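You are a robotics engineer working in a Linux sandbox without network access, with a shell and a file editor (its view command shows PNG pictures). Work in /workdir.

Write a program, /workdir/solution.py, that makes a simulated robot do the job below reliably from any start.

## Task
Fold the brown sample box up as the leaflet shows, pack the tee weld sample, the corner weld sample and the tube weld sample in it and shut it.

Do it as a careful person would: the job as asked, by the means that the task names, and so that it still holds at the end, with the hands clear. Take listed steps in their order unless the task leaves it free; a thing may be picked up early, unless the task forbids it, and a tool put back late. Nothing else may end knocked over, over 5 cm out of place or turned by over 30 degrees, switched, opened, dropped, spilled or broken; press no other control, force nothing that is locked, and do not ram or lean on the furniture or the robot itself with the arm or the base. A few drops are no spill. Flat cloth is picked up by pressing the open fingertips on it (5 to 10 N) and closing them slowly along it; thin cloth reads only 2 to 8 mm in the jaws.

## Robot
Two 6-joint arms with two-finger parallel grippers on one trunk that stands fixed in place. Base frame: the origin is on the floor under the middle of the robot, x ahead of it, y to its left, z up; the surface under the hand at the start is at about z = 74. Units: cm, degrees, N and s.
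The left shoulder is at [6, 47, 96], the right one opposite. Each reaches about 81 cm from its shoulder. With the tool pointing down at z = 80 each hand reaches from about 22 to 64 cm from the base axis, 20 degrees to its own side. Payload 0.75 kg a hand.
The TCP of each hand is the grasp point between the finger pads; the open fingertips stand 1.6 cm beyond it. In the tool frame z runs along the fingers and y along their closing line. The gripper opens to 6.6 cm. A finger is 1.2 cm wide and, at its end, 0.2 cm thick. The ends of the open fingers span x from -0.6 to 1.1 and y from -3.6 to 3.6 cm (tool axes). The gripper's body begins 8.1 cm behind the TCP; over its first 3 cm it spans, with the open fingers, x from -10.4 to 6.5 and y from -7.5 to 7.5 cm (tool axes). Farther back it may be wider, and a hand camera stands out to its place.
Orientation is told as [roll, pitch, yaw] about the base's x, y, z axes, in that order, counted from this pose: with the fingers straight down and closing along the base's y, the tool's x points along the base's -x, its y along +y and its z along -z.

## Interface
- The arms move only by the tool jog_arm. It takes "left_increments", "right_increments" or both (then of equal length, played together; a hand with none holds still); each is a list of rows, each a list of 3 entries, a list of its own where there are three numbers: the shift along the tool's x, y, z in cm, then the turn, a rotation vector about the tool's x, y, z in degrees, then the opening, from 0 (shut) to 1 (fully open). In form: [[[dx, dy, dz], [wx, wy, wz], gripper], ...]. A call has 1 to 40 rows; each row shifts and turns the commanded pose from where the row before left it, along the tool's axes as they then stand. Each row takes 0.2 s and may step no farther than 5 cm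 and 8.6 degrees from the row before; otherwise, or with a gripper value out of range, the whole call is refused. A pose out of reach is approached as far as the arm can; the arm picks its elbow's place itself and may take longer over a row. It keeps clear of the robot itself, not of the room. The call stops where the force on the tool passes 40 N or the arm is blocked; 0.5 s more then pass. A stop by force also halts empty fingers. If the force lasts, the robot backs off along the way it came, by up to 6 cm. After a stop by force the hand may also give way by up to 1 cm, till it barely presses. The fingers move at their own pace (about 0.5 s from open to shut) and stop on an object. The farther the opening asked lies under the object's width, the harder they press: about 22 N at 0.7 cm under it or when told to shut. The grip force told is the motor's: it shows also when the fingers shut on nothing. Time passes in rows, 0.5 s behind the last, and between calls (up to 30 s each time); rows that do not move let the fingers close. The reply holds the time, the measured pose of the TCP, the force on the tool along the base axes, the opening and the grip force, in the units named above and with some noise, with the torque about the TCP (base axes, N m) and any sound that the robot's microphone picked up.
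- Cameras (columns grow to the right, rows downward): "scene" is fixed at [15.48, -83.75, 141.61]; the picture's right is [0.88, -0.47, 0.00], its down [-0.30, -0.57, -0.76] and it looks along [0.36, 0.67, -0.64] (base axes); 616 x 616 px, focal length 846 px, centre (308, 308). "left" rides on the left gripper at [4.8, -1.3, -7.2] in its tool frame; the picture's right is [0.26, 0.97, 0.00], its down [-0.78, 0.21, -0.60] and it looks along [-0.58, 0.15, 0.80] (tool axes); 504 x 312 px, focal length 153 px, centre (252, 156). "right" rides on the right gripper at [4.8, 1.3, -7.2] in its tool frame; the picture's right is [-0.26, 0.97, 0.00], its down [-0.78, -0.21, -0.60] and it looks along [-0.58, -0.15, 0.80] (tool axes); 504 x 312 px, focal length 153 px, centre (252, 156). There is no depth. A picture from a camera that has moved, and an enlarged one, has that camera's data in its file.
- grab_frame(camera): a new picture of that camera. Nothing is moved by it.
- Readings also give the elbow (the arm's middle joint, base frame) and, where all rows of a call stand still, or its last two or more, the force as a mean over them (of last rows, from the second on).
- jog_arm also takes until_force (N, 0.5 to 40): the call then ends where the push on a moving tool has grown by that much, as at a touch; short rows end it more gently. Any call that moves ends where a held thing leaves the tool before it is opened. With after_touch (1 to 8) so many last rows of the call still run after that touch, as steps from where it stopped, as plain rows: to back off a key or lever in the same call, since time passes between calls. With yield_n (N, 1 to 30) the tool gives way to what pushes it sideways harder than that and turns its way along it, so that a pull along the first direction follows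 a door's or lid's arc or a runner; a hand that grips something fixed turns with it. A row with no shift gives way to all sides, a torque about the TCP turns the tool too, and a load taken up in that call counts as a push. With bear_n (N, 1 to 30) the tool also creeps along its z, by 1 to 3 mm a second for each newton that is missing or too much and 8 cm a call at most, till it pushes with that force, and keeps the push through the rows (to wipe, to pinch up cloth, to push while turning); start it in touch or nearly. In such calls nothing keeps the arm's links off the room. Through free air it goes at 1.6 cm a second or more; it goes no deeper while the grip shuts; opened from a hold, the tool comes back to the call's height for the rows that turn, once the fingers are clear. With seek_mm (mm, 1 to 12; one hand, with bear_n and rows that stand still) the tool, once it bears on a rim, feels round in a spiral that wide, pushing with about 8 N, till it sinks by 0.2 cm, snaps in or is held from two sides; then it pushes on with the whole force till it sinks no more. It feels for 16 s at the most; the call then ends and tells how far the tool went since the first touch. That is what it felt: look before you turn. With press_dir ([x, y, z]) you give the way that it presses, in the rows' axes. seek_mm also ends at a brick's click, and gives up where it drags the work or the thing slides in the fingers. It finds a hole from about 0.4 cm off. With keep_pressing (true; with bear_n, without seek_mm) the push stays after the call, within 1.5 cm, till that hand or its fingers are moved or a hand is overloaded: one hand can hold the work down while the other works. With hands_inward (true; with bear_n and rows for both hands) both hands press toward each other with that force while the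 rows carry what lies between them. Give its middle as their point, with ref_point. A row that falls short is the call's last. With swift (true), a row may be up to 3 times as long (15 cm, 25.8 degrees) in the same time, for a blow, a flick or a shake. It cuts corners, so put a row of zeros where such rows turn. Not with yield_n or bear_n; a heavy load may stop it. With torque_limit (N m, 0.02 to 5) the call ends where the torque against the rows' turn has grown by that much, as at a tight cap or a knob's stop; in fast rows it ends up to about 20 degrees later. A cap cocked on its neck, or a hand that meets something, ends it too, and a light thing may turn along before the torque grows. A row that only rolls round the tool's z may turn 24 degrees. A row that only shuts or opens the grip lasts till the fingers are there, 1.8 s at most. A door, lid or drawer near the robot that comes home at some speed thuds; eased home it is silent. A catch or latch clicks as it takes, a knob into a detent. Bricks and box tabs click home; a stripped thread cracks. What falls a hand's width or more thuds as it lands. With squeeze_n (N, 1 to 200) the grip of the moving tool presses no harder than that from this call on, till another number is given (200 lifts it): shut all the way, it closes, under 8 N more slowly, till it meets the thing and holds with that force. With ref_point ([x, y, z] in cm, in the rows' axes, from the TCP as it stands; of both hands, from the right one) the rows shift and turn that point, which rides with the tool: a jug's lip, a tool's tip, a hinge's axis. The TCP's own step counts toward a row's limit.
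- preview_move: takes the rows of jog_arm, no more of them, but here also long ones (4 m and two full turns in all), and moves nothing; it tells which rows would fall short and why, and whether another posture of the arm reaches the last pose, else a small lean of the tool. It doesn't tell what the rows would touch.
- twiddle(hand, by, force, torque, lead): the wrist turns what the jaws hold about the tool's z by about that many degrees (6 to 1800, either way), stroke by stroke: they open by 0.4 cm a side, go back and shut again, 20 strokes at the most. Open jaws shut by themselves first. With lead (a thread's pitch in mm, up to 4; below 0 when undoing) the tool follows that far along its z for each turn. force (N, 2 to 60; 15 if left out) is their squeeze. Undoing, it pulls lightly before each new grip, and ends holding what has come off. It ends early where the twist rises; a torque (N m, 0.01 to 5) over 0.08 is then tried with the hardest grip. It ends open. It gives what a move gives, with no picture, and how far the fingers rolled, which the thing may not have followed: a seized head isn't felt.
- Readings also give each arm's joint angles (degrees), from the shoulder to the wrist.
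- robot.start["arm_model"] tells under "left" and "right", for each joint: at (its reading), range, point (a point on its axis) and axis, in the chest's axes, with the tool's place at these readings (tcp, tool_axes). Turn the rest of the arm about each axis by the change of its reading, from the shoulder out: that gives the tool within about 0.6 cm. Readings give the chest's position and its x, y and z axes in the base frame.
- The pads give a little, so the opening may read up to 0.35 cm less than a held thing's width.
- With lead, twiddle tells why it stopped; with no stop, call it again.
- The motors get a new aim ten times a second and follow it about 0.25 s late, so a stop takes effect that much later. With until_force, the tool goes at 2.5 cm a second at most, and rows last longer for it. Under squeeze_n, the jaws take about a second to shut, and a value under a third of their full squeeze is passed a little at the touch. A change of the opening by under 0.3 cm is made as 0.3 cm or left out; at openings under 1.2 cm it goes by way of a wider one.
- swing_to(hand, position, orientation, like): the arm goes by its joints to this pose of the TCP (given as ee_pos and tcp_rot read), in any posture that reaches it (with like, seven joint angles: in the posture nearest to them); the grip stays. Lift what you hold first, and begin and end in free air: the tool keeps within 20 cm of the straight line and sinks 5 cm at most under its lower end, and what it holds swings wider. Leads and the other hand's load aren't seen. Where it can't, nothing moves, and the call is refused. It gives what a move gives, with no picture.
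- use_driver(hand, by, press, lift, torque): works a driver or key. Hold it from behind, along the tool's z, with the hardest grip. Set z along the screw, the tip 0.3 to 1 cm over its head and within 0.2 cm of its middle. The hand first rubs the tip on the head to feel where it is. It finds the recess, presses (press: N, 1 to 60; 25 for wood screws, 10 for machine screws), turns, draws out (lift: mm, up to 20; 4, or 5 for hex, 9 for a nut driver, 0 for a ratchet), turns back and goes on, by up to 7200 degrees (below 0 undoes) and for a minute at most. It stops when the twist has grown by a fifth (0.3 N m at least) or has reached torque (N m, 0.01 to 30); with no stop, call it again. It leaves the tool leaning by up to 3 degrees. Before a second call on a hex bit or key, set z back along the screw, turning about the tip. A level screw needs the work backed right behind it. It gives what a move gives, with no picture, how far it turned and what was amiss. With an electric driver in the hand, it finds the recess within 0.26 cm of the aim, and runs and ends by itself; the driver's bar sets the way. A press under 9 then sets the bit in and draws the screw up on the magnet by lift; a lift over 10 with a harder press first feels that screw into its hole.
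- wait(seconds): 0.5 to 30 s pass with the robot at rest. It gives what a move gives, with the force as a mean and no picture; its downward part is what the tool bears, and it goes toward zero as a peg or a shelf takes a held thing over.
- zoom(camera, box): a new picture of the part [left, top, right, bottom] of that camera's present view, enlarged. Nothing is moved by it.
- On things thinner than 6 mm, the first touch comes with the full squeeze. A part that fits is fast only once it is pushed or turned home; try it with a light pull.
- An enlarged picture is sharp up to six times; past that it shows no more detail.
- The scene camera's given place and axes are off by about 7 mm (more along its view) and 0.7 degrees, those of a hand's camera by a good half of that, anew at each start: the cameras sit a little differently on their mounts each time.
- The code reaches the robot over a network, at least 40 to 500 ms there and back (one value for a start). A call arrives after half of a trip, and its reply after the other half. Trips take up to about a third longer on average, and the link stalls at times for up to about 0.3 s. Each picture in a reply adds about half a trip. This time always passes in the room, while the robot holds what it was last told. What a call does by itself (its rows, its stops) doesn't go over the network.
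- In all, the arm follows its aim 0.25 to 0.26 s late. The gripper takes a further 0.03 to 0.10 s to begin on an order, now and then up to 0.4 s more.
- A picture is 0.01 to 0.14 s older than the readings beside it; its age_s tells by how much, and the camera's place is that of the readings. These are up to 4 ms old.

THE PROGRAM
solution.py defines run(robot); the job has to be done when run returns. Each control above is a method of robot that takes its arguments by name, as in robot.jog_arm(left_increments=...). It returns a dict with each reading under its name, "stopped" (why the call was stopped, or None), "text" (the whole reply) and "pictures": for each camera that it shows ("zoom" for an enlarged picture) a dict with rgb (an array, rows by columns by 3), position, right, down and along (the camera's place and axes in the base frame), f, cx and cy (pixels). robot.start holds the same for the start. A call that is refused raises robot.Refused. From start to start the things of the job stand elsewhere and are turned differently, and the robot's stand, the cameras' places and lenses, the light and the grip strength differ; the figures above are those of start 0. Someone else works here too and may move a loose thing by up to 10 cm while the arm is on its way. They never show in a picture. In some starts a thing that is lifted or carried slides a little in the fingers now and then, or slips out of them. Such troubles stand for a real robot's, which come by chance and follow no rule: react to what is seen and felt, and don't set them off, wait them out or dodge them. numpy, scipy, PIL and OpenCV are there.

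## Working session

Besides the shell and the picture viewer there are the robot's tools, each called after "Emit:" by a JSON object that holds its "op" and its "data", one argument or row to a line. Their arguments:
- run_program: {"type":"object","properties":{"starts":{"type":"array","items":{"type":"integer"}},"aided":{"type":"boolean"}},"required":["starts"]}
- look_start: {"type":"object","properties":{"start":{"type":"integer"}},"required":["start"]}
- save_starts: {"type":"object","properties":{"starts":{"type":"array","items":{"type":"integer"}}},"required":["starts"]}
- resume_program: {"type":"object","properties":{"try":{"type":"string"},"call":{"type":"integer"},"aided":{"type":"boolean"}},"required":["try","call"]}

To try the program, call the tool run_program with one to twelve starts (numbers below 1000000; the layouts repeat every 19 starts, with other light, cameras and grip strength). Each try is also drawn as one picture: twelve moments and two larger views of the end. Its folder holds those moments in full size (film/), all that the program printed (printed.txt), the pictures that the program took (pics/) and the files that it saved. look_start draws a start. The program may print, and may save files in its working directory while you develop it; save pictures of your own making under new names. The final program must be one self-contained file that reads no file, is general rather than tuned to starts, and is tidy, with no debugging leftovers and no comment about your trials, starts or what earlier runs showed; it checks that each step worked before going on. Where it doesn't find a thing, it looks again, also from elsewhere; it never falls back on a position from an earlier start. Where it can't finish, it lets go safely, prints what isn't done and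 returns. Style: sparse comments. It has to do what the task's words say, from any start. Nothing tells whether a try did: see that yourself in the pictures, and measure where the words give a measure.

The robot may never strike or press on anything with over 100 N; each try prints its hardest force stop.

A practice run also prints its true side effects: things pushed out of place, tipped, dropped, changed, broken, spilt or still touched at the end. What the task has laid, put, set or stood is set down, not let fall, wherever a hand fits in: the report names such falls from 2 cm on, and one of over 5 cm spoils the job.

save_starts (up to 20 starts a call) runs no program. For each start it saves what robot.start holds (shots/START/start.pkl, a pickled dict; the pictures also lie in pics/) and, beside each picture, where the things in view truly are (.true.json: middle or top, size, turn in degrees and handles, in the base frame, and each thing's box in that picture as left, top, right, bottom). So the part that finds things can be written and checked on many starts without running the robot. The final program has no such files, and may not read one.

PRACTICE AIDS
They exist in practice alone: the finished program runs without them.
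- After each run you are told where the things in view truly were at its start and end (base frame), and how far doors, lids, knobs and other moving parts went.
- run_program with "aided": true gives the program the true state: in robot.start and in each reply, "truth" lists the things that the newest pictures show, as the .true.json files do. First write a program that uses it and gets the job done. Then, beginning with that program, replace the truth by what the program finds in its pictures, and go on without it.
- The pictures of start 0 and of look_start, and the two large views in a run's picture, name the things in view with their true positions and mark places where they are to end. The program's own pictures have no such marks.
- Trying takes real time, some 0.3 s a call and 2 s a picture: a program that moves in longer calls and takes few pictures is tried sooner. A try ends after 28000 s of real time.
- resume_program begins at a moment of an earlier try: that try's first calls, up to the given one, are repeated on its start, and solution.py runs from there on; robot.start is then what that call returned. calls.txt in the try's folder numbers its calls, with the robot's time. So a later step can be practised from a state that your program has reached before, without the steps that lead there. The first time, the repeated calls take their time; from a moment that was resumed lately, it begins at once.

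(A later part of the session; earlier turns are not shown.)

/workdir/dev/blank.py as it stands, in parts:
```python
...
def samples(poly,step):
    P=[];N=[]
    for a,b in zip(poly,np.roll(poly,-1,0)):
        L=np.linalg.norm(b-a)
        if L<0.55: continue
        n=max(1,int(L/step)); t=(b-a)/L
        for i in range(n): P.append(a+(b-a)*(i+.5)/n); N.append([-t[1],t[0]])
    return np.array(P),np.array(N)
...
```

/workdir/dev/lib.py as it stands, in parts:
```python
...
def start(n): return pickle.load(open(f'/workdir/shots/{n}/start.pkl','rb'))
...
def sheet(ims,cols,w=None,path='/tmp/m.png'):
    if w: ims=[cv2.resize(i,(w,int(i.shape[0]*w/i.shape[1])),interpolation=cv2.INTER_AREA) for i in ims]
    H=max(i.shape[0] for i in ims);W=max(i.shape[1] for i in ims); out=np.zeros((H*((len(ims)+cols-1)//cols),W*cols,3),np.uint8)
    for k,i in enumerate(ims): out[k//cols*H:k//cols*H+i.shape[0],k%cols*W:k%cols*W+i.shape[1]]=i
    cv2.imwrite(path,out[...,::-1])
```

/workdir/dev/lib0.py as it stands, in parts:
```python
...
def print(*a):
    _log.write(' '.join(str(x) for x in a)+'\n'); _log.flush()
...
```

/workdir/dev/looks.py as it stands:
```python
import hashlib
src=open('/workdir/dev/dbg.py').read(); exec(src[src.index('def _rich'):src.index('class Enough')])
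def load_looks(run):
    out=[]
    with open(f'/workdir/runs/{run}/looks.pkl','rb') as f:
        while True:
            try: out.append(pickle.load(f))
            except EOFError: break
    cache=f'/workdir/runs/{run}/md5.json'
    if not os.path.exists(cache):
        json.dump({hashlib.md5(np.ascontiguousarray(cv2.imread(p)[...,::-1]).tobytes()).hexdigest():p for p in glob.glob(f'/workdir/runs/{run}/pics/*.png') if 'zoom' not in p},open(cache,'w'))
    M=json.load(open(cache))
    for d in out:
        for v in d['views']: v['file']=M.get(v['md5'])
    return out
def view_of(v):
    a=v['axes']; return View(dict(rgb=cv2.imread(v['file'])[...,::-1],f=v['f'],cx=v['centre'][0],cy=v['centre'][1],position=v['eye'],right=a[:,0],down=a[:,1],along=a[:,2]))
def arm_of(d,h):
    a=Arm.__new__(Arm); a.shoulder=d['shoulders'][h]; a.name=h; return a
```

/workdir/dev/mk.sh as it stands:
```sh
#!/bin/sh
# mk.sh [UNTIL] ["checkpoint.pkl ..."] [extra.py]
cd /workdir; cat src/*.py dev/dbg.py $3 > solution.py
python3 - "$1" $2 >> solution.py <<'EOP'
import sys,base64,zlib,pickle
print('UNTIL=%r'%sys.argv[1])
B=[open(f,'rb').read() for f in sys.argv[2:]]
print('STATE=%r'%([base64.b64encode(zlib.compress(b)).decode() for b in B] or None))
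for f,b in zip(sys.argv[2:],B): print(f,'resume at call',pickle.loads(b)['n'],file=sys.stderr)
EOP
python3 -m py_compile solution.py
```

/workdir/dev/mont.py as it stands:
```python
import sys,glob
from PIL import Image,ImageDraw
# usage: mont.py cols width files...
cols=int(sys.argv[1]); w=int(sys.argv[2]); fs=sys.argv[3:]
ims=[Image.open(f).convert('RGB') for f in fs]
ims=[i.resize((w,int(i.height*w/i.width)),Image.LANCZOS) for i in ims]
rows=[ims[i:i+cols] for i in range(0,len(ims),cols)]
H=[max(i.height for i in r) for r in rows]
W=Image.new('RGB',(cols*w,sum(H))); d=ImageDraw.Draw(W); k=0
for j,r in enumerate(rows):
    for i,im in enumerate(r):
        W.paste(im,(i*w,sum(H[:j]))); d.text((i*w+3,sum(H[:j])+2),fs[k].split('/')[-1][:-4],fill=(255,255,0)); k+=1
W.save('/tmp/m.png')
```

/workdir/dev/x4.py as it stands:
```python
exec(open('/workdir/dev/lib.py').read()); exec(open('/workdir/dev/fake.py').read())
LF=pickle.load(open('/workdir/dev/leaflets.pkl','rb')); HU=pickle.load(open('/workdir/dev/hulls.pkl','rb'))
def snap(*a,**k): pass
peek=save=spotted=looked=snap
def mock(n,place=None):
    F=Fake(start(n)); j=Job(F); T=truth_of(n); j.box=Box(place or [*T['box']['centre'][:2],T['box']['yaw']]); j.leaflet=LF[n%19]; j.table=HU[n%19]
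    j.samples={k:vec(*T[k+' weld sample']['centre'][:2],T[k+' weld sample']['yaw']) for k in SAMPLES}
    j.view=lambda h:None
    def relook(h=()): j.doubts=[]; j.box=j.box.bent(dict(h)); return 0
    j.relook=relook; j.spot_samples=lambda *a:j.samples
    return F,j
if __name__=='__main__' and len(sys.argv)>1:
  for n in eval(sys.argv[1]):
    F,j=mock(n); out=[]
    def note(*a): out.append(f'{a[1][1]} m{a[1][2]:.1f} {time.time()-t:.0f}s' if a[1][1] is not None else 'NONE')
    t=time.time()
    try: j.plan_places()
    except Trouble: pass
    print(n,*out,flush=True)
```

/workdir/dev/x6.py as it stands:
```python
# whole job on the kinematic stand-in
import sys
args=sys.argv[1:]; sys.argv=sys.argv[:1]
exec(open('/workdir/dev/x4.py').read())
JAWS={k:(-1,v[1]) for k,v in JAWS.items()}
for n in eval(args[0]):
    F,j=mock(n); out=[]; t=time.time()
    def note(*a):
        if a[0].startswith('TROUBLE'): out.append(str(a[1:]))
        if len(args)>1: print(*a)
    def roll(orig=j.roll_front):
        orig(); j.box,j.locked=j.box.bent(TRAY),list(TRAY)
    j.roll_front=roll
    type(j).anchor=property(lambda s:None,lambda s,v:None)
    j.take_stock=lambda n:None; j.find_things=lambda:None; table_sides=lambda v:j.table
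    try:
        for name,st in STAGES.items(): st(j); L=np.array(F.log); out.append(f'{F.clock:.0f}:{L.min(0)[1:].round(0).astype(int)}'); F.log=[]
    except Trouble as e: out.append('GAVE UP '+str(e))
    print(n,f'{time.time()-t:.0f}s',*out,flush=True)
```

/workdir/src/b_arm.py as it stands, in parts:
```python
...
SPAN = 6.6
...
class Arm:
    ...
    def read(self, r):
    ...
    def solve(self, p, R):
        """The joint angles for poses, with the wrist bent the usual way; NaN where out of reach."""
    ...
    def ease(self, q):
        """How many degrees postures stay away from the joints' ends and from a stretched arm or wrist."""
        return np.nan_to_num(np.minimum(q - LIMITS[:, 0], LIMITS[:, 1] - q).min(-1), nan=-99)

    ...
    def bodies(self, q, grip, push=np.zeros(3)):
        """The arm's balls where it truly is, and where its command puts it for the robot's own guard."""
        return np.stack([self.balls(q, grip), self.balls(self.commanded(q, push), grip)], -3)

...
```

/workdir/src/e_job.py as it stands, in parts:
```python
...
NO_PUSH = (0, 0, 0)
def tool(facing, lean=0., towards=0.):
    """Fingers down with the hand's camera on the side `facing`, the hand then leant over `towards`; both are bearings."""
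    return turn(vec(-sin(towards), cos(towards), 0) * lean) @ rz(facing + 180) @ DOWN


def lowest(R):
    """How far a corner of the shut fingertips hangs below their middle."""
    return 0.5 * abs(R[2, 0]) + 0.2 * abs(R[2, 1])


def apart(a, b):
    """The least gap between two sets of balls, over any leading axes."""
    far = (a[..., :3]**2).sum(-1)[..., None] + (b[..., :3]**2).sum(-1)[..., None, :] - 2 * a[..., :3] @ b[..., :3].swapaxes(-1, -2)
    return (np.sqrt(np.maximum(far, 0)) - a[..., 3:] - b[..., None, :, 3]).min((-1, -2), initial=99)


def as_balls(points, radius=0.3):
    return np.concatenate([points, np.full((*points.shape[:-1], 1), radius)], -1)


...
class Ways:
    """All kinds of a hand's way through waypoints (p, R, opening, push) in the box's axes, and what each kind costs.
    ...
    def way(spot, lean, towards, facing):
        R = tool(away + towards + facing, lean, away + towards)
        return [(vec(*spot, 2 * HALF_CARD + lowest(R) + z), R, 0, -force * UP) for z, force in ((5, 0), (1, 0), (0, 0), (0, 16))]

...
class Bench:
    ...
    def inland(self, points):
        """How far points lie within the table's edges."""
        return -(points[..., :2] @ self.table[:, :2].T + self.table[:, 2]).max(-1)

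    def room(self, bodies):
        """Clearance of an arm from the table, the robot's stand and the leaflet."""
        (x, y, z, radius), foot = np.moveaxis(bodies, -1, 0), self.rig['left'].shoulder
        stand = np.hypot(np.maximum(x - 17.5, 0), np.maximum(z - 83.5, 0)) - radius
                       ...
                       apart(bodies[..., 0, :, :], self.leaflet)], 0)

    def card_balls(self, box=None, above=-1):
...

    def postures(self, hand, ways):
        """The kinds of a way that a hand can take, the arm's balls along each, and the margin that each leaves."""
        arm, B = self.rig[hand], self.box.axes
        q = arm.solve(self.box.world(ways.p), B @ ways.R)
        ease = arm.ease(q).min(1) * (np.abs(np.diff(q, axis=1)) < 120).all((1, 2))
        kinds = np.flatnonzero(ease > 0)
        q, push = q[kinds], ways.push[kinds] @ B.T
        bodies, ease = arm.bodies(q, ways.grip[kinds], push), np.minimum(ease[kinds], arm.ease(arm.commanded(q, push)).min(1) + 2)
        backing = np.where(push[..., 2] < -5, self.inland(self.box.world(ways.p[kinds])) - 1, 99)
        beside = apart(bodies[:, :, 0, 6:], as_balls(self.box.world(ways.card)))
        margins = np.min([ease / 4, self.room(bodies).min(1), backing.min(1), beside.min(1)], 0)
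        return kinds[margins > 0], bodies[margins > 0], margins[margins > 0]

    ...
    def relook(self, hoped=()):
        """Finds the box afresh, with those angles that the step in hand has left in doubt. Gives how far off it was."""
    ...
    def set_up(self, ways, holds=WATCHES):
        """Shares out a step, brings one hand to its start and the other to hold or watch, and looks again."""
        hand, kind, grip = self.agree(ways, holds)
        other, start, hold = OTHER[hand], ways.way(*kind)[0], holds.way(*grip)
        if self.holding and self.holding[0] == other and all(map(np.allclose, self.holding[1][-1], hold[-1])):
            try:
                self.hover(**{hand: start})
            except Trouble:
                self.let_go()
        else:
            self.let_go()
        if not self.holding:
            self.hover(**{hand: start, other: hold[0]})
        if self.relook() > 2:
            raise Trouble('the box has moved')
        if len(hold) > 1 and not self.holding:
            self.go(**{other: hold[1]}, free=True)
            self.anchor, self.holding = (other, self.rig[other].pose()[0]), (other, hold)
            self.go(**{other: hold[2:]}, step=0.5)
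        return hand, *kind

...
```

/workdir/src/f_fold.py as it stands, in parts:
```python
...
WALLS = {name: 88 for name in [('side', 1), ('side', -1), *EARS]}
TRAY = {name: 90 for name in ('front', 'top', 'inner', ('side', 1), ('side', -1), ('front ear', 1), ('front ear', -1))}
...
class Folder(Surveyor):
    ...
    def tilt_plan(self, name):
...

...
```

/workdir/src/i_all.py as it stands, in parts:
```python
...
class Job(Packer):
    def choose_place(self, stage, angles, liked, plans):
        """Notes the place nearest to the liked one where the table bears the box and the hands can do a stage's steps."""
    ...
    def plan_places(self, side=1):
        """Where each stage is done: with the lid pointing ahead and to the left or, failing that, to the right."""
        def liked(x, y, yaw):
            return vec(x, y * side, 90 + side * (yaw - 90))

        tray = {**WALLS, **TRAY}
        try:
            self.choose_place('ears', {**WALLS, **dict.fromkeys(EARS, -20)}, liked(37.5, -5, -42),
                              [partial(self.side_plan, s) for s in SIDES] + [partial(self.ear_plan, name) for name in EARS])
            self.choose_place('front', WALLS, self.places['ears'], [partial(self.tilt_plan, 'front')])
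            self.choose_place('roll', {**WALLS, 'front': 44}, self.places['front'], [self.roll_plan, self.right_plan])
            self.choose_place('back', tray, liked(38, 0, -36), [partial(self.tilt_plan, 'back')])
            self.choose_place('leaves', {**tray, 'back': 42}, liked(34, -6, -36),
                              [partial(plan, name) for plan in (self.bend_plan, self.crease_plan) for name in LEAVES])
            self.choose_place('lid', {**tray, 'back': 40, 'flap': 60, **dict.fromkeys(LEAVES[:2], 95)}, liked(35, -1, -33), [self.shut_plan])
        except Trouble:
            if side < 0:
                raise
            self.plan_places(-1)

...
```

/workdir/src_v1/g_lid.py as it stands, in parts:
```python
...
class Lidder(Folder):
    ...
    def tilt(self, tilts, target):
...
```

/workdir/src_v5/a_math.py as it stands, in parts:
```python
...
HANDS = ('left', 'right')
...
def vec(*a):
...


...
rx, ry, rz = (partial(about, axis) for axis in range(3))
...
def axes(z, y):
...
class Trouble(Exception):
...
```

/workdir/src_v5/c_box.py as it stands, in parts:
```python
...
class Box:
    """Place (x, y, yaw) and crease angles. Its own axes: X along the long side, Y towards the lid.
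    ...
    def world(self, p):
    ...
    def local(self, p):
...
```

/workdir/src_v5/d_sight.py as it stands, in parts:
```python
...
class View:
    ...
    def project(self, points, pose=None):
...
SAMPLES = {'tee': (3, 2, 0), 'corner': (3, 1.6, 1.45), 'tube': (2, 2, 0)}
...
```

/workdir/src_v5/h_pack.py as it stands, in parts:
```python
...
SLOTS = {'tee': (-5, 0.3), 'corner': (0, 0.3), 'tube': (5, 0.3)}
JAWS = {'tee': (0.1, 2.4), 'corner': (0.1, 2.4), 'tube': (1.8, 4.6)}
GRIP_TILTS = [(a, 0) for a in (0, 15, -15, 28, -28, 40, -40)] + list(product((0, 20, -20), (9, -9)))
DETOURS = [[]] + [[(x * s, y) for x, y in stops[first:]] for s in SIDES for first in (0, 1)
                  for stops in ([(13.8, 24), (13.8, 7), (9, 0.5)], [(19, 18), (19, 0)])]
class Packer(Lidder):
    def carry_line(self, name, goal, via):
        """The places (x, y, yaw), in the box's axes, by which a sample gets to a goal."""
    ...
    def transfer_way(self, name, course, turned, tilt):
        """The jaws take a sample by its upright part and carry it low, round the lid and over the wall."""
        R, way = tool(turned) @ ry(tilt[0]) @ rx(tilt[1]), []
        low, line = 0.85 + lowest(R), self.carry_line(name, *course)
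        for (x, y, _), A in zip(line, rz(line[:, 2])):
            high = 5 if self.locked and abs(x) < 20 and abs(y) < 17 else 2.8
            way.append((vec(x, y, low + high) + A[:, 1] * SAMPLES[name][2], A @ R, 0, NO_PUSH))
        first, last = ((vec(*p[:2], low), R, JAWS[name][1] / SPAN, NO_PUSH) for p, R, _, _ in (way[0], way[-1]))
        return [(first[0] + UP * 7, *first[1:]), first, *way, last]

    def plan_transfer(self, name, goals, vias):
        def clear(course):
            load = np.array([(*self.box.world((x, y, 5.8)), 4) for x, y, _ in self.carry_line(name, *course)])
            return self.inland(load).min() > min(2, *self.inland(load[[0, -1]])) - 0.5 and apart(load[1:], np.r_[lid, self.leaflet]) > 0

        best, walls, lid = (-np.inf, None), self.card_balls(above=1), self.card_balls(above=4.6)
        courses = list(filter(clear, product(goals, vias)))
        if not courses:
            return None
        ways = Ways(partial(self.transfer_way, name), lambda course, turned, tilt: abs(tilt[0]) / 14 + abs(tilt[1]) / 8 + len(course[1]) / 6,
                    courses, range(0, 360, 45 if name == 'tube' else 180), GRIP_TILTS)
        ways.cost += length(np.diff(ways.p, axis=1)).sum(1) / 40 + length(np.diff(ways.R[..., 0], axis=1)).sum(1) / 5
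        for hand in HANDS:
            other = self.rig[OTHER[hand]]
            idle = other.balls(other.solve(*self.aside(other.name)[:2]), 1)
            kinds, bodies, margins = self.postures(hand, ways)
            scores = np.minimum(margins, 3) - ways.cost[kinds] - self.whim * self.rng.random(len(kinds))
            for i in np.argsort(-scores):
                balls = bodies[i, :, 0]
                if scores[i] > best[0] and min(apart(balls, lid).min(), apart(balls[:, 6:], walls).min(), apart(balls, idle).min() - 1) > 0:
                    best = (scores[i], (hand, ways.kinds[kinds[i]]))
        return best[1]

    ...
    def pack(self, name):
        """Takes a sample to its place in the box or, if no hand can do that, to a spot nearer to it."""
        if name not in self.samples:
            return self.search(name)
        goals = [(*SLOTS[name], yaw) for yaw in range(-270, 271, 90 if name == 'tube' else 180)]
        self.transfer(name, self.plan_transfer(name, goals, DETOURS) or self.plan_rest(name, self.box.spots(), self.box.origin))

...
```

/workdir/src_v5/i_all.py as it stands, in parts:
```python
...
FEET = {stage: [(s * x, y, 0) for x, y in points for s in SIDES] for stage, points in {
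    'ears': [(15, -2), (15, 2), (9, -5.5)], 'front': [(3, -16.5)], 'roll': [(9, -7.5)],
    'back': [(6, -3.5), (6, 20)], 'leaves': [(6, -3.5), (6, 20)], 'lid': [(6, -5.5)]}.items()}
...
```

```bash
cd /workdir; cat > /tmp/d.py <<'E'
import sys
args=sys.argv[1:]; sys.argv=sys.argv[:1]
exec(open('/workdir/dev/x4.py').read())
F,j=mock(5); print(HU[5].round(2)[np.argsort(HU[5][:,0])[:3]])
for place in ((37.5,-8,-42),(38,0,-42),(38,0,-60),(38,0,-90),(38,0,-20)):
    j.box=Box(place,WALLS); W,_=j.tilt_plan('front'); B=j.box.axes; print(place,j.inland(j.box.world(FEET['front'])))
    for h in HANDS:
        a=j.rig[h]; q=a.solve(j.box.world(W.p),B@W.R); b=a.bodies(np.nan_to_num(q),W.grip); be=apart(b[:,:,0,6:],as_balls(j.box.world(W.card)))
        m=np.minimum(np.minimum(a.ease(q)/4,j.room(b)),be).min(1)
        for k in np.argsort(-m)[:2]: print('  ',h,W.kinds[k],'ease',a.ease(q)[k].round(),'room',j.room(b)[k].round(),'card',be[k].round(1).min(),'jump',np.abs(np.diff(q[k],axis=0)).max().round())
E
python3 /tmp/d.py
```

```text
[[-1.    0.   14.5 ]
 [-0.99 -0.12 15.69]
 [-0.74 -0.67 15.5 ]]
(37.5, -8, -42) [-2.01 -2.95]
   left (1, 1, 50) ease [-99. -99. -99. -99. -99. -99.] room [38. 38. 38. 38. 38. 38.] card 49.7 jump nan
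   left (1, 1, 40) ease [-99. -99. -99. -99. -99. -99.] room [38. 38. 38. 38. 38. 38.] card 49.7 jump nan
   right (1, 1, 35) ease [-2. -2. -2.  3. -2.  6.] room [11.  5.  8. 10.  6. -1.] card 0.3 jump 133.0
   right (1, -1, 35) ease [-3. -7. 23. 22. -4. -6.] room [11.  4.  9.  9.  6.  2.] card 2.6 jump 125.0
(38, 0, -42) [4.   3.06]
   left (-1, -1, 50) ease [29. 20. 28. 28. 19.  2.] room [ 7.  0.  7.  5.  2. -2.] card -0.2 jump 32.0
   left (-1, -1, 40) ease [33. 24. 29. 25. 14. -9.] room [10.  3.  7.  4.  1. -3.] card 2.0 jump 34.0
   right (1, 1, 50) ease [-99. -99. -99.  -7.  -6.  -4.] room [38. 38. 38. 10.  9.  3.] card -1.0 jump nan
   right (1, 1, 40) ease [-99. -99.  -8.  -7.  -4.  -6.] room [38. 38.  8. 10.  7.  0.] card -0.3 jump nan
(38, 0, -60) [1.48 6.14]
   left (-1, -1, 50) ease [22. 13. 25. 30. 28. 18.] room [ 7.  0.  7.  7.  2. -1.] card -0.2 jump 27.0
   left (-1, -1, 40) ease [26. 18. 28. 30. 25. 13.] room [10.  3.  9.  5.  1. -3.] card 2.0 jump 28.0
   right (1, -1, 20) ease [11.  5. 27.  7. 13. -6.] room [15.  8.  9.  7.  4. -3.] card 3.9 jump 107.0
   right (1, 1, 20) ease [ 7.  6. 11.  6. 20. 21.] room [13.  7. 10.  6.  2. -5.] card 2.1 jump 105.0
(38, 0, -90) [-0.35 12.37]
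   left (-1, -1, 40) ease [10.  3. 22. 34. 28. 29.] room [10.  3.  9.  8.  4. -0.] card 2.0 jump 43.0
   left (-1, -1, 35) ease [14.  7. 25. 32. 29. 24.] room [11.  4.  9.  8.  4. -1.] card 2.6 jump 45.0
   right (1, -1, 40) ease [10.  3. 22. 34. 28. 29.] room [10.  3.  9.  8.  4. -0.] card 1.9 jump 43.0
   right (1, -1, 35) ease [14.  7. 25. 32. 29. 24.] room [11.  4.  9.  8.  4. -1.] card 2.6 jump 45.0
(38, 0, -20) [8.12 0.51]
   left (1, 1, 50) ease [  4.  -4. -99. -99. -99. -99.] room [ 9.  2. 38. 38. 38. 38.] card -1.0 jump nan
   left (1, 1, 40) ease [  1.  -5. -99. -99. -99. -99.] room [11.  4. 38. 38. 38. 38.] card -0.3 jump nan
   right (-1, -1, 20) ease [-7. -4. 25.  4. -1. -8.] room [ 8.  4.  3.  2. -1. -2.] card 3.9 jump 156.0
   right (-1, 1, 20) ease [-4. -4. -3.  3.  4.  0.] room [ 8.  4.  3.  1. -1. -5.] card 2.1 jump 155.0
```

```bash
cd /workdir; cat > /tmp/p.py <<'E'
exec(open('/workdir/dev/p.py').read())
sub('h_pack.py','''                balls = bodies[i, :, 0]
                if scores[i] > best[0] and min(apart(balls, lid).min(), apart(balls[:, 6:], walls).min(), apart(balls, idle).min() - 1) > 0:
                    best = (scores[i], (hand, ways.kinds[kinds[i]]))''','''                if scores[i] > best[0]:
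                    balls = np.linspace(bodies[i, :-1, 0], bodies[i, 1:, 0], 3, endpoint=False)
                    gap = min(apart(balls, lid).min() - 0.5, apart(balls[..., 6:, :], walls).min(), apart(balls, idle).min() - 1)
                    if gap > 0:
                        best = max(best, (scores[i] + min(gap - 2, 0), (hand, ways.kinds[kinds[i]])), key=lambda b: b[0])''')
sub('h_pack.py','''        goals = [(*SLOTS[name], yaw)''','''        self.relook()
        goals = [(*SLOTS[name], yaw)''')
E
python3 /tmp/p.py; (python3 dev/x6.py "range(0,19,2)" > /tmp/c0.txt & python3 dev/x6.py "range(1,19,2)" > /tmp/c1.txt; wait); cat /tmp/c0.txt /tmp/c1.txt | sort -n | sed -E 's/ +/ /g; s/\[ /[/g; s/\. / /g' | cut -c1-330
```

```text
0 23s 109:[3 13 10 3 4] 275:[2 9 10 1 1] 388:[4 7 6 -1 2] 432:[0 9 21 1 8] 548:[2 12 8 2 0] 635:[3 16 10 8 6] 675:[2 23 15 5 10]
1 17s 66:[11 15 11 5 5] 231:[1 8 9 0 0] 329:[1 7 4 0 3] 372:[1 11 13 2 8] 488:[2 11 6 2 0] 571:[4 16 14 7 6] 610:[2 23 15 5 10]
2 13s 34:[14 18 12 5 6] 199:[2 9 10 1 1] 309:[1 8 4 0 3] 353:[1 11 13 2 8] 469:[2 12 8 2 0] 547:[3 16 4 7 5] 586:[2 23 15 5 10]
3 15s 47:[15 18 10 5 3] 212:[2 9 10 1 1] 328:[1 8 4 0 3] 372:[1 11 13 2 8] 488:[2 12 8 2 0] 570:[3 11 12 7 6] 610:[2 23 15 5 10]
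4 16s 95:[2 11 10 4 4] 264:[2 9 10 1 1] 374:[1 8 4 0 3] 418:[1 11 13 2 8] 534:[2 12 8 2 0] 613:[3 8 12 7 6] 652:[2 23 15 5 10]
5 14s 69:[7 14 6 4 4] 235:[2 9 10 1 1] 345:[1 8 4 0 3] 389:[1 11 13 2 8] 504:[2 12 8 2 0] 582:[3 14 13 8 6] 621:[2 23 15 5 10]
6 16s 63:[16 18 11 5 6] 230:[1 9 10 0 0] 328:[1 7 4 0 3] 372:[1 11 13 2 8] 488:[2 11 6 2 0] 568:[4 8 12 7 6] 607:[2 23 15 5 10]
7 17s 70:[14 8 14 4 5] 238:[1 9 10 0 0] 338:[1 7 4 0 3] 382:[1 11 13 2 8] 498:[2 12 8 2 0] 584:[3 9 15 7 6] 623:[2 23 15 5 10]
8 22s 33:[15 14 18 5 5] 198:[2 9 10 1 1] 299:[1 1 4 0 4] 344:[1 4 18 2 8] 460:[2 12 8 2 0] ('pack the corner sample', Trouble('no hand can move the corner sample')) ('pack the corner sample', Trouble('no hand can move the corner sample')) ('pack the corner sample', Trouble('no hand can move the corner sample')) ('pack the corner
9 21s 103:[3 9 12 4 4] 278:[1 9 8 1 0] 401:[4 7 -31 -1 2] 446:[0 9 21 1 8] 562:[2 12 8 2 0] 649:[3 16 9 7 6] 688:[2 23 15 5 10]
10 27s 69:[13 14 14 5 4] 244:[1 5 2 2 0] 372:[2 5 4 0 2] 415:[2 13 11 2 7] 531:[2 7 10 3 1] 614:[2 18 12 7 6] 656:[2 15 19 4 10]
11 15s 64:[11 17 11 5 5] 231:[1 9 10 0 0] 330:[1 7 4 0 3] 373:[1 11 13 2 8] 488:[2 11 6 2 0] 571:[3 20 11 7 6] 610:[2 23 15 5 10]
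12 23s 50:[7 12 10 4 5] 218:[3 9 10 0 1] 330:[4 7 6 -1 2] 375:[0 9 21 1 8] 491:[2 12 8 2 0] 575:[3 18 13 7 6] 614:[2 23 15 5 10]
13 21s 69:[4 14 10 5 6] 235:[3 9 10 1 1] 349:[2 7 7 -1 1] 393:[0 1 21 1 8] 509:[2 12 8 2 0] 593:[3 10 15 6 6] 632:[2 23 15 5 10]
14 20s 84:[4 9 9 4 5] 250:[1 9 10 0 0] 351:[1 7 4 0 3] 394:[1 11 13 2 8] 511:[2 12 8 2 0] 593:[3 16 15 7 6] 632:[2 23 15 5 10]
15 22s 75:[3 12 10 5 6] 242:[3 9 10 1 1] 356:[2 7 7 -1 1] 399:[0 1 21 1 8] 516:[2 12 8 2 0] 599:[3 13 13 7 6] 639:[2 23 15 5 10]
16 21s 68:[7 13 14 4 5] 236:[3 9 10 0 1] 349:[4 7 6 -1 2] 393:[0 9 21 1 8] 510:[2 12 8 2 0] 596:[3 15 13 6 6] 635:[2 23 15 5 10]
17 20s 48:[14 15 10 5 3] 221:[2 10 7 1 0] 319:[1 8 4 0 3] 362:[1 11 13 2 8] 477:[2 11 6 2 0] 561:[3 14 9 7 6] 600:[1 13 16 5 10]
18 13s 49:[13 17 8 5 5] 215:[2 9 10 1 1] 330:[1 8 4 0 3] 374:[1 11 13 2 8] 490:[2 12 8 2 0] 572:[3 11 14 7 6] 611:[2 23 15 5 10]
```

```bash
cd /workdir; cat > /tmp/p.py <<'E'
exec(open('/workdir/dev/p.py').read())
sub('e_job.py','(np.abs(np.diff(q, axis=1)) < 120).all((1, 2))','(np.abs(np.diff(q, axis=1)) < (120, 120, 120, 60, 120, 120)).all((1, 2))')
sub('i_all.py',"self.choose_place('front', WALLS, self.places['ears'],","self.choose_place('front', WALLS, liked(42, 0, -52),")
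E
python3 /tmp/p.py; python3 dev/x6.py "[8]" v | grep -v share | cut -c1-200 | head -24;  cat > /tmp/e.py <<'E'
exec(open('/workdir/dev/x4.py').read())
F,j=mock(8); b=Box((35,-1,-33)); print({k:(v,b.local((*v[:2],74)).round(1)) for k,v in j.samples.items()})
E
python3 /tmp/e.py
```

```text
place ears (np.float64(1.5714285714285714), array([ 37.5,  -8. , -42. ]))
place front (np.float64(1.0554540435686943), array([ 43.5,  -1.5, -58. ]))
place roll (np.float64(1.6313289171267447), array([ 43.5,  -3. , -52. ]))
place back (np.float64(1.6419211274309617), array([ 38.,   0., -36.]))
place leaves (np.float64(1.6313289171267447), array([ 32.5,  -6. , -42. ]))
place lid (np.float64(2.0), array([ 35.,  -1., -33.]))
STEP put the tee sample aside 0
transfer tee ('left', (((np.float64(-16.888044800212054), np.float64(26.385108353501803), np.float64(0.0)), []), 180, (0, 0)))
  gap 0.0
  gap 0.0
  gap 0.0
  gap 0.0
STEP bring the box within reach 0
drag {'left': array([-6., 17.]), 'right': array([11., -0.])} [ 37.5  -8.  -42. ]
  misses [0.28 0.42 0.  ] [-0.6   1.83 -0.  ]
  misses [-0.24 -0.43 -0.  ] [ 0.13 -0.47  0.  ]
  misses [0.24 0.43 0.  ] [ 0.14  0.07 -0.  ]
STEP fold a side up 0
table 0.25762980185822926 0.65 edge [-0.58 -0.56]
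STEP fold a side up 0
table -0.9010615386086442 0.65 edge [ 1.43 -0.78]
STEP fold an ear in 0
STEP fold an ear in 0
STEP fold an ear in 0
{'tee': (array([ 39.6,  24.8, -35. ]), array([-10.2,  24.1,   0. ])), 'corner': (array([23.7, 20. , 99. ]), array([-20.9,  11.5,   0. ])), 'tube': (array([ 62.7, -18. ,  59. ]), array([32.5,  0.8,  0. ]))}
```

```bash
cd /workdir; cat > /tmp/e.py <<'E'
exec(open('/workdir/dev/x4.py').read())
F,j=mock(8); j.box=Box((35,-1,-33),{**WALLS,**TRAY,'back':44,'flap':64,('wing',1):96,('wing',-1):96}); j.locked=list(TRAY); name='corner'
goals = [(*SLOTS[name], yaw) for yaw in range(-270, 271, 180)]
walls, lid = j.card_balls(above=1), j.card_balls(above=4.6)
ways = Ways(partial(j.transfer_way, name), lambda *a:0, [(g,[]) for g in goals], (0,180), GRIP_TILTS)
for h in HANDS:
    a=j.rig[h]; q=a.solve(j.box.world(ways.p),j.box.axes@ways.R); e=a.ease(q); b=a.bodies(np.nan_to_num(q),ways.grip); r=j.room(b)
    m=np.minimum(e/4,r).min(1)
    for k in np.argsort(-m)[:6]:
        print(h,ways.kinds[k],e[k].min().round(),r[k].min().round(1),np.abs(np.diff(q[k],axis=0)).max(0).round(),apart(b[k,:,0],lid).round(1),apart(b[k,:,0,6:],walls).min().round(1))
for g in goals:
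  load = np.array([(*j.box.world((x, y, 5.8)), 4) for x, y, _ in j.carry_line(name, g,[])]); print(j.inland(load).round(1),apart(load[1:],lid))
print(j.plan_transfer(name,goals,DETOURS))
E
python3 /tmp/e.py | cut -c1-250
```

```text
left (((0, 0.3, -270), []), 0, (0, 9)) 6.0 -0.3 [  2.  11.  15.   8.  12. 323.] [6.8 4.3 4.8 3.5 5.3 3.  3.1 1.5 2.2 3.2 2.3 4.4 6.7 8.1 5.3] 2.3
left (((0, 0.3, 90), []), 0, (0, 9)) 6.0 -0.3 [ 1. 11. 12.  3. 12.  4.] [6.8 4.3 4.8 4.  2.3 1.6 2.1 2.8 2.9 3.1 4.1 5.5 7.1 8.1 5.3] 1.6
left (((0, 0.3, 270), []), 0, (0, 9)) 16.0 -0.3 [ 1. 11.  9.  3. 12. 15.] [6.8 4.3 4.8 5.  4.3 3.8 3.1 2.4 2.4 2.6 3.5 4.  4.3 5.  2.6] 2.4
left (((0, 0.3, -90), []), 180, (0, -9)) 15.0 -0.4 [ 1. 11.  7.  4. 13. 22.] [7.7 5.2 5.7 3.8 2.3 3.7 2.8 2.4 1.5 2.3 4.4 5.3 6.8 8.1 5.3] 2.3
left (((0, 0.3, 90), []), 180, (0, -9)) 8.0 -0.4 [ 1. 11. 12.  3. 13.  4.] [7.7 5.2 5.7 4.8 3.  1.6 1.5 2.5 2.4 3.2 3.2 3.7 4.3 5.  2.5] 1.5
left (((0, 0.3, -90), []), 180, (-20, -9)) 13.0 -0.4 [ 3. 10. 13. 17. 12. 36.] [5.9 3.3 3.7 3.  4.  5.5 4.8 3.1 1.7 2.1 3.2 2.3 3.7 5.2 2.1] 2.1
right (((0, 0.3, 90), []), 180, (-28, 0)) -4.0 -1.9 [ 1.  9. 14.  3.  8.  5.] [6.2 3.5 3.9 3.8 3.4 3.9 4.5 4.1 3.9 4.3 5.4 6.9 8.6 9.8 9.2] 1.3
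right (((0, 0.3, 90), []), 0, (28, 0)) -8.0 -2.5 [  1.   8.  11.   3.   7. 355.] [5.3 2.6 3.1 3.3 3.4 4.1 4.6 4.2 3.9 4.3 5.4 6.9 8.6 9.8 9.6] 2.3
right (((0, 0.3, 90), []), 180, (-40, 0)) -8.0 -2.6 [  1.   7.   8. 119.   6. 120.] [ 5.   2.3  2.8  3.2  3.4  4.2  4.7  4.3  4.   4.5  5.6  7.1  8.8 10.   9.9] 1.1
right (((0, 0.3, 90), []), 0, (40, 0)) -9.0 -2.6 [  1.   7.   8. 112.   6. 336.] [ 4.1  1.5  2.1  2.8  3.3  4.2  4.8  4.3  4.   4.5  5.6  7.1  8.8 10.  10. ] -0.3
right (((0, 0.3, -270), []), 0, (-28, 0)) -99.0 4.8 [ 7. nan nan nan nan nan] [68.6 68.6 68.6 68.5 68.4 68.4 68.4  1.4  2.9  4.9  5.   3.7 68.4 68.3 68.3] 3.7
right (((0, 0.3, -270), []), 0, (40, 0)) -99.0 -2.6 [ 9. nan nan nan nan nan] [ 4.1  1.5  2.1  6.5  9.1 68.7 68.6 68.5 68.4 68.3 68.3  5.5  9.5 10.  10. ] -0.3
[ 9.7 10.7 11.7 12.7 13.7 14.7 15.7 16.5 15.9 15.3 14.7 14.1] -0.9087755505639488
[ 9.7 10.7 11.7 12.7 13.7 14.7 15.7 16.5 15.9 15.3 14.7 14.1] -0.9087755505639488
[ 9.7 10.7 11.7 12.7 13.7 14.7 15.7 16.5 15.9 15.3 14.7 14.1] -0.9087755505639488
[ 9.7 10.7 11.7 12.7 13.7 14.7 15.7 16.5 15.9 15.3 14.7 14.1] -0.9087755505639488
None
```

```bash
cd /workdir; cat > /tmp/f.py <<'E'
exec(open('/workdir/dev/lib.py').read()); exec(open('/workdir/dev/looks.py').read())
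cand=[]; E=np.array([(17.5,y,83.5) for y in np.linspace(-35,35,15)])
for run in ('094_start29','094_start20','094_start35','094_start104','094_start107','094_start26'):
    for d in load_looks(run):
        for v in d['views']:
            if not v['file']: continue
            e=(E-v['eye'])@v['axes']; uv=v['centre']+v['f']*e[:,:2]/e[:,2:]; ok=((uv>0)&(uv<2*v['centre']*[1,0.55 if v['cam']!='scene' else 1])).all(1)&(e[:,2]>1)
            if ok.sum()>=6: cand.append((np.degrees(np.arctan2(v['eye'][2]-83.5,v['eye'][0]-17.5)),ok.sum(),v))
ims=[]
for want in (0,12,30,50,75,100):
    a,n,vv=min(cand,key=lambda c:abs(c[0]-want)-c[1]); v=view_of(vv); print(a,n,vv['cam'],vv['eye'])
    im=cv2.resize(((v.rgb/255).clip(0,1)**0.6*255).astype(np.uint8),None,fx=2,fy=2)
    for dx,dz,c in ((0,0,(255,255,0)),(-2,-2,(255,0,0)),(0,-9.5,(0,255,255))):
        for p in np.linspace(E[0],E[-1],70)+(dx,0,dz):
            if (p-v.eye)@v.axes[:,2]>1: cv2.circle(im,tuple((2*v.project(p)).clip(-9999,9999).astype(int)),2,c,-1)
    ims.append(im[:640,:1008] if vv['cam']!='scene' else cv2.resize(im,(640,640)))
sheet(ims,2)
E
python3 /tmp/f.py; python3 dev/mont.py 1 1500 /tmp/m.png
```

```text
3.721723548858674 8 left [44.54 14.49 85.26]
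8.946740346681274 7 left [50.46 12.02 88.69]
30.117650059133616 8 right [ 45.49 -18.89  99.74]
49.89644593641886 15 scene [ 79.93 -39.19 157.63]
77.92027718939435 15 scene [ 30.19  57.42 142.79]
92.4196147459936 15 scene [ 14.87 -85.08 145.84]
```

View /tmp/m.png

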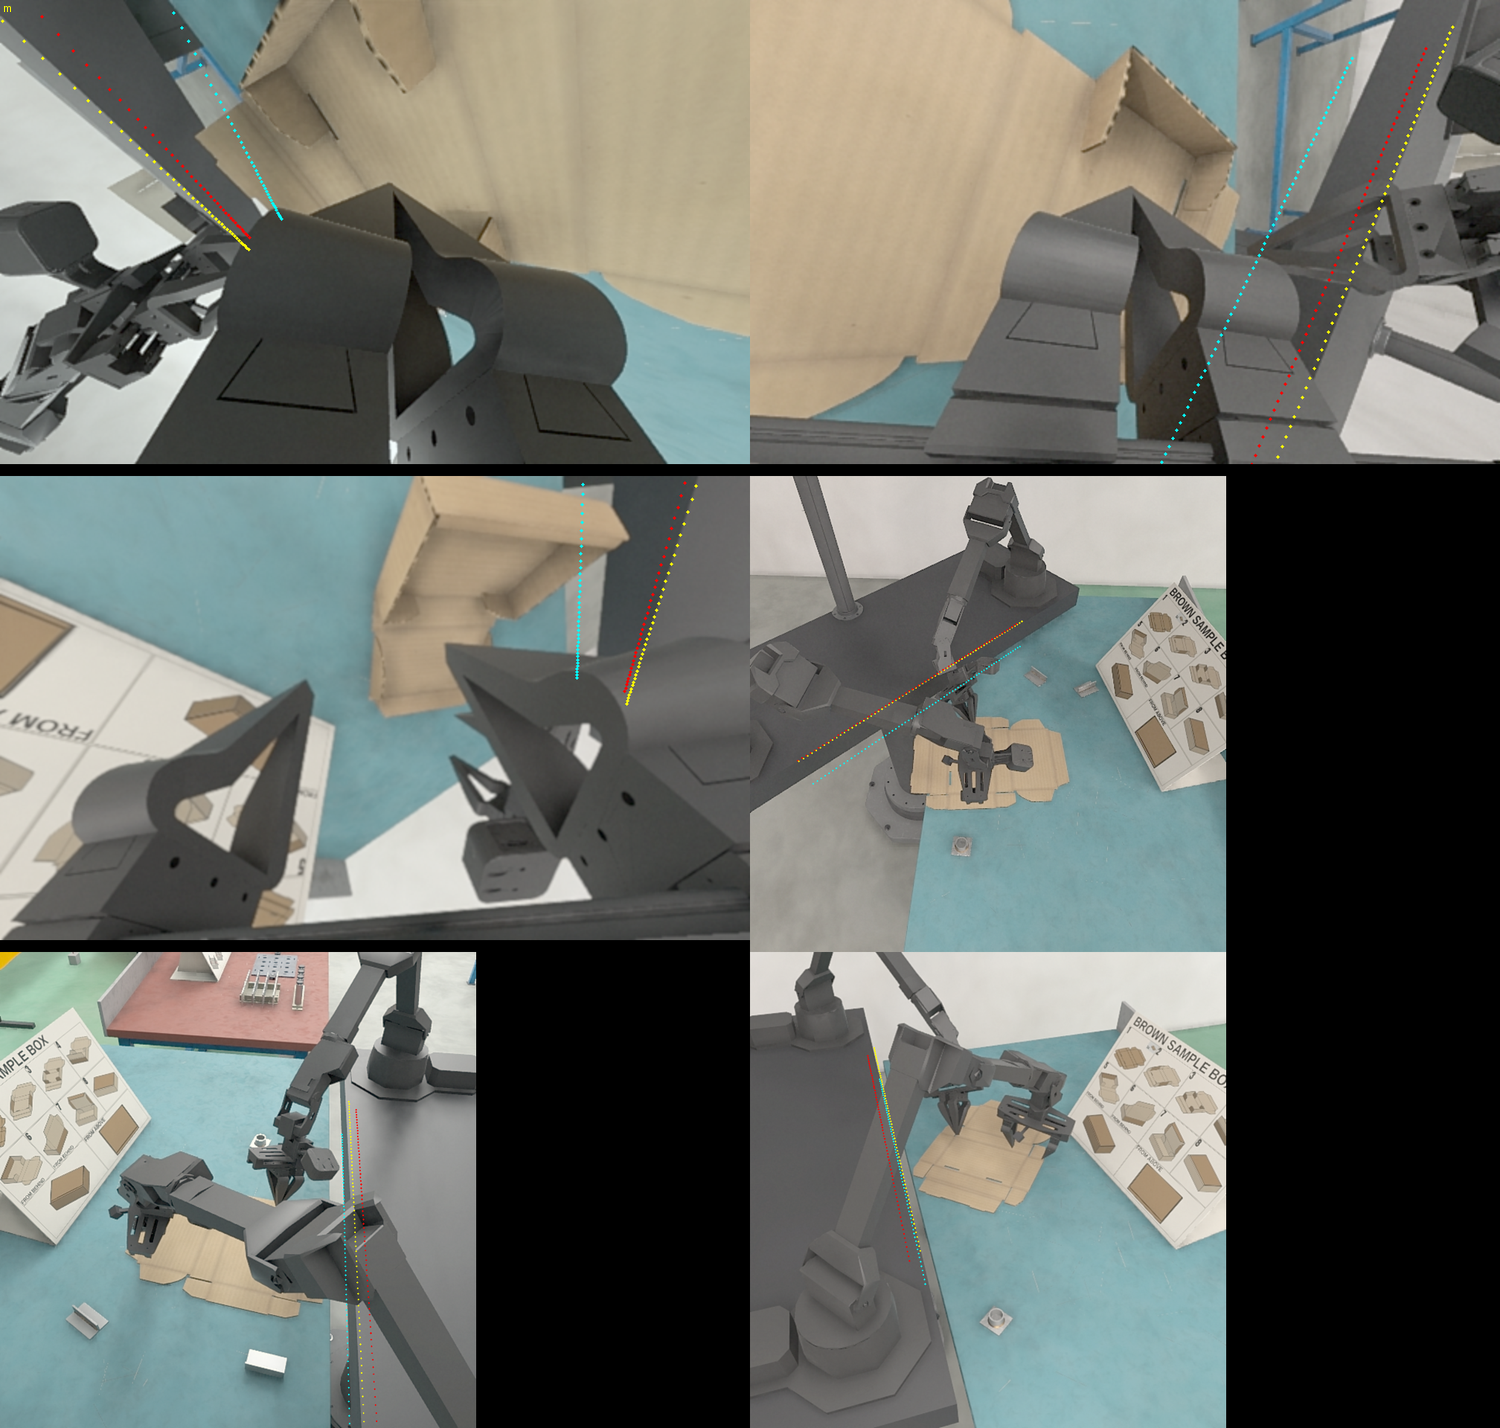

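```bash
cd /workdir; cat > /tmp/p.py <<'E'
exec(open('/workdir/dev/p.py').read())
sub('h_pack.py','''        R, way = tool(turned) @ ry(tilt[0]) @ rx(tilt[1]), []
        low, line = 0.85 + lowest(R), self.carry_line(name, *course)
        for (x, y, _), A in zip(line, rz(line[:, 2])):
            high = 5 if self.locked and abs(x) < 20 and abs(y) < 17 else 2.8
            way.append((vec(x, y, low + high) + A[:, 1] * SAMPLES[name][2], A @ R, 0, NO_PUSH))
''','''        R, way = tool(turned) @ ry(tilt[0]), []
        low, line = 0.85 + lowest(R), self.carry_line(name, *course)
        skews = tilt[1] * np.linspace(1, -2, len(line)).clip(0)
        for (x, y, _), A, skew, S in zip(line, rz(line[:, 2]), skews, rx(skews)):
            high = (5 if self.locked and abs(x) < 20 and abs(y) < 17 else 2.8) + abs(skew) / 20
            way.append((vec(x, y, low + high) + A[:, 1] * SAMPLES[name][2], A @ R @ S, 0, NO_PUSH))
''')
sub('h_pack.py','''first, last = ((vec(*p[:2], low), R, JAWS[name][1] / SPAN, NO_PUSH)''','''first, last = ((vec(*p[:2], low + abs(R[2, 1]) * JAWS[name][1] / 4), R, JAWS[name][1] / SPAN, NO_PUSH)''')
sub('h_pack.py',"list(product((0, 20, -20), (9, -9)))","list(product((0, 20, -20), (9, -9, 18, -18)))")
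E
python3 /tmp/p.py; (python3 dev/x6.py "range(0,19,2)" > /tmp/c0.txt & python3 dev/x6.py "range(1,19,2)" > /tmp/c1.txt; wait); cat /tmp/c0.txt /tmp/c1.txt | sort -n | sed -E 's/ +/ /g; s/\[ /[/g; s/\. / /g' | cut -c1-230
```

```text
0 14s 109:[3 13 10 3 4] 275:[2 9 10 1 1] 392:[1 7 3 0 3] 436:[1 13 12 2 8] 552:[2 12 8 2 0] 639:[3 16 10 8 6] 678:[2 23 15 5 10]
1 17s 66:[11 15 11 5 5] 231:[1 8 9 0 0] 341:[1 7 3 0 3] 385:[1 13 12 2 8] 501:[2 11 6 2 0] 583:[4 16 15 7 6] 622:[2 23 15 5 10]
2 12s 34:[14 18 12 5 6] 199:[2 9 10 1 1] 310:[1 7 3 0 3] 354:[1 13 12 2 8] 471:[2 12 8 2 0] 549:[3 16 4 7 5] 587:[2 23 15 5 10]
3 13s 47:[15 18 10 5 3] 212:[2 9 10 1 1] 329:[1 7 3 0 3] 373:[1 13 12 2 8] 489:[2 12 8 2 0] 571:[3 16 11 7 6] 610:[2 23 15 5 10]
4 14s 96:[2 11 10 4 4] 264:[2 9 10 1 1] 375:[1 7 3 0 3] 419:[1 13 12 2 8] 536:[2 12 8 2 0] 615:[3 8 12 7 6] 654:[2 23 15 5 10]
5 13s 69:[7 14 6 4 4] 235:[2 9 10 1 1] 346:[1 7 3 0 3] 390:[1 13 12 2 8] 505:[2 12 8 2 0] 584:[3 14 14 8 6] 623:[2 23 15 5 10]
6 14s 63:[16 18 11 5 6] 230:[1 9 10 0 0] 340:[1 7 3 0 3] 384:[1 13 12 2 8] 500:[2 11 6 2 0] 579:[4 8 13 7 6] 618:[2 23 15 5 10]
7 14s 67:[14 8 14 4 5] 235:[1 9 10 0 0] 351:[1 7 3 0 3] 395:[1 13 12 2 8] 511:[2 12 8 2 0] 595:[3 8 15 7 6] 634:[2 23 15 5 10]
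8 12s 33:[15 14 18 5 5] 198:[2 9 10 1 1] 298:[1 3 6 0 4] 343:[1 7 17 2 8] 459:[2 12 8 2 0] 538:[3 15 13 6 4] 577:[2 23 15 5 10]
9 16s 103:[3 9 12 4 4] 278:[1 9 8 1 0] 405:[1 3 3 0 2] 447:[2 13 13 2 8] 563:[2 12 8 2 0] 650:[3 16 9 7 6] 689:[2 23 15 5 10]
10 15s 51:[13 14 12 5 4] 226:[1 5 2 2 0] 336:[1 7 3 0 3] 380:[1 13 12 2 8] 496:[2 7 10 3 1] 577:[2 11 12 7 6] 619:[2 15 19 4 10]
11 14s 64:[11 17 11 5 5] 231:[1 9 10 0 0] 342:[1 7 3 0 3] 385:[1 13 12 2 8] 500:[2 11 6 2 0] 584:[3 16 12 7 6] 623:[2 23 15 5 10]
12 14s 48:[7 12 10 4 5] 215:[3 9 10 0 1] 332:[1 7 3 0 3] 376:[1 13 12 2 8] 493:[2 12 8 2 0] 581:[3 8 15 8 6] 621:[2 23 15 5 10]
13 14s 72:[4 14 10 5 6] 239:[3 9 10 1 1] 356:[1 7 3 0 3] 399:[1 13 12 2 8] 516:[2 12 8 2 0] 597:[3 10 14 6 6] 636:[2 23 15 5 10]
14 14s 84:[4 9 9 4 5] 251:[1 9 10 0 0] 367:[1 7 3 0 3] 411:[1 13 12 2 8] 527:[2 12 8 2 0] 607:[3 16 15 7 6] 646:[2 23 15 5 10]
15 14s 76:[3 12 10 5 6] 242:[3 9 10 1 1] 359:[1 7 3 0 3] 403:[1 13 12 2 8] 520:[2 12 8 2 0] 604:[3 11 15 6 6] 643:[2 23 15 5 10]
16 16s 72:[7 13 16 4 5] 240:[3 9 10 0 1] 357:[1 7 3 0 3] 401:[1 13 12 2 8] 517:[2 12 8 2 0] 604:[3 10 15 7 6] 644:[2 23 15 5 10]
17 18s 48:[14 15 10 5 3] 221:[2 10 7 1 0] 319:[1 7 3 0 3] 363:[1 13 12 2 8] 477:[2 11 6 2 0] 561:[3 14 9 7 6] 600:[1 13 16 5 10]
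18 12s 49:[13 17 8 5 5] 215:[2 9 10 1 1] 332:[1 7 3 0 3] 376:[1 13 12 2 8] 492:[2 12 8 2 0] 574:[3 11 15 7 6] 613:[2 23 15 5 10]
```

```bash
cd /workdir; cat > dev/h1.py <<'E'
_peek=peek
def peek(j,tag,*vals):
    _peek(j,tag,*vals)
    if not _G.get('aborted') and tag==[None,None,'over','half','down'][int(abs(j.robot.start['left_ee_pos'][0])*100)%5]:
        _G['aborted']=1; raise Trouble('TEST ABORT')
E
dev/mk.sh "" "" dev/h1.py
```

```text
(no output)
```

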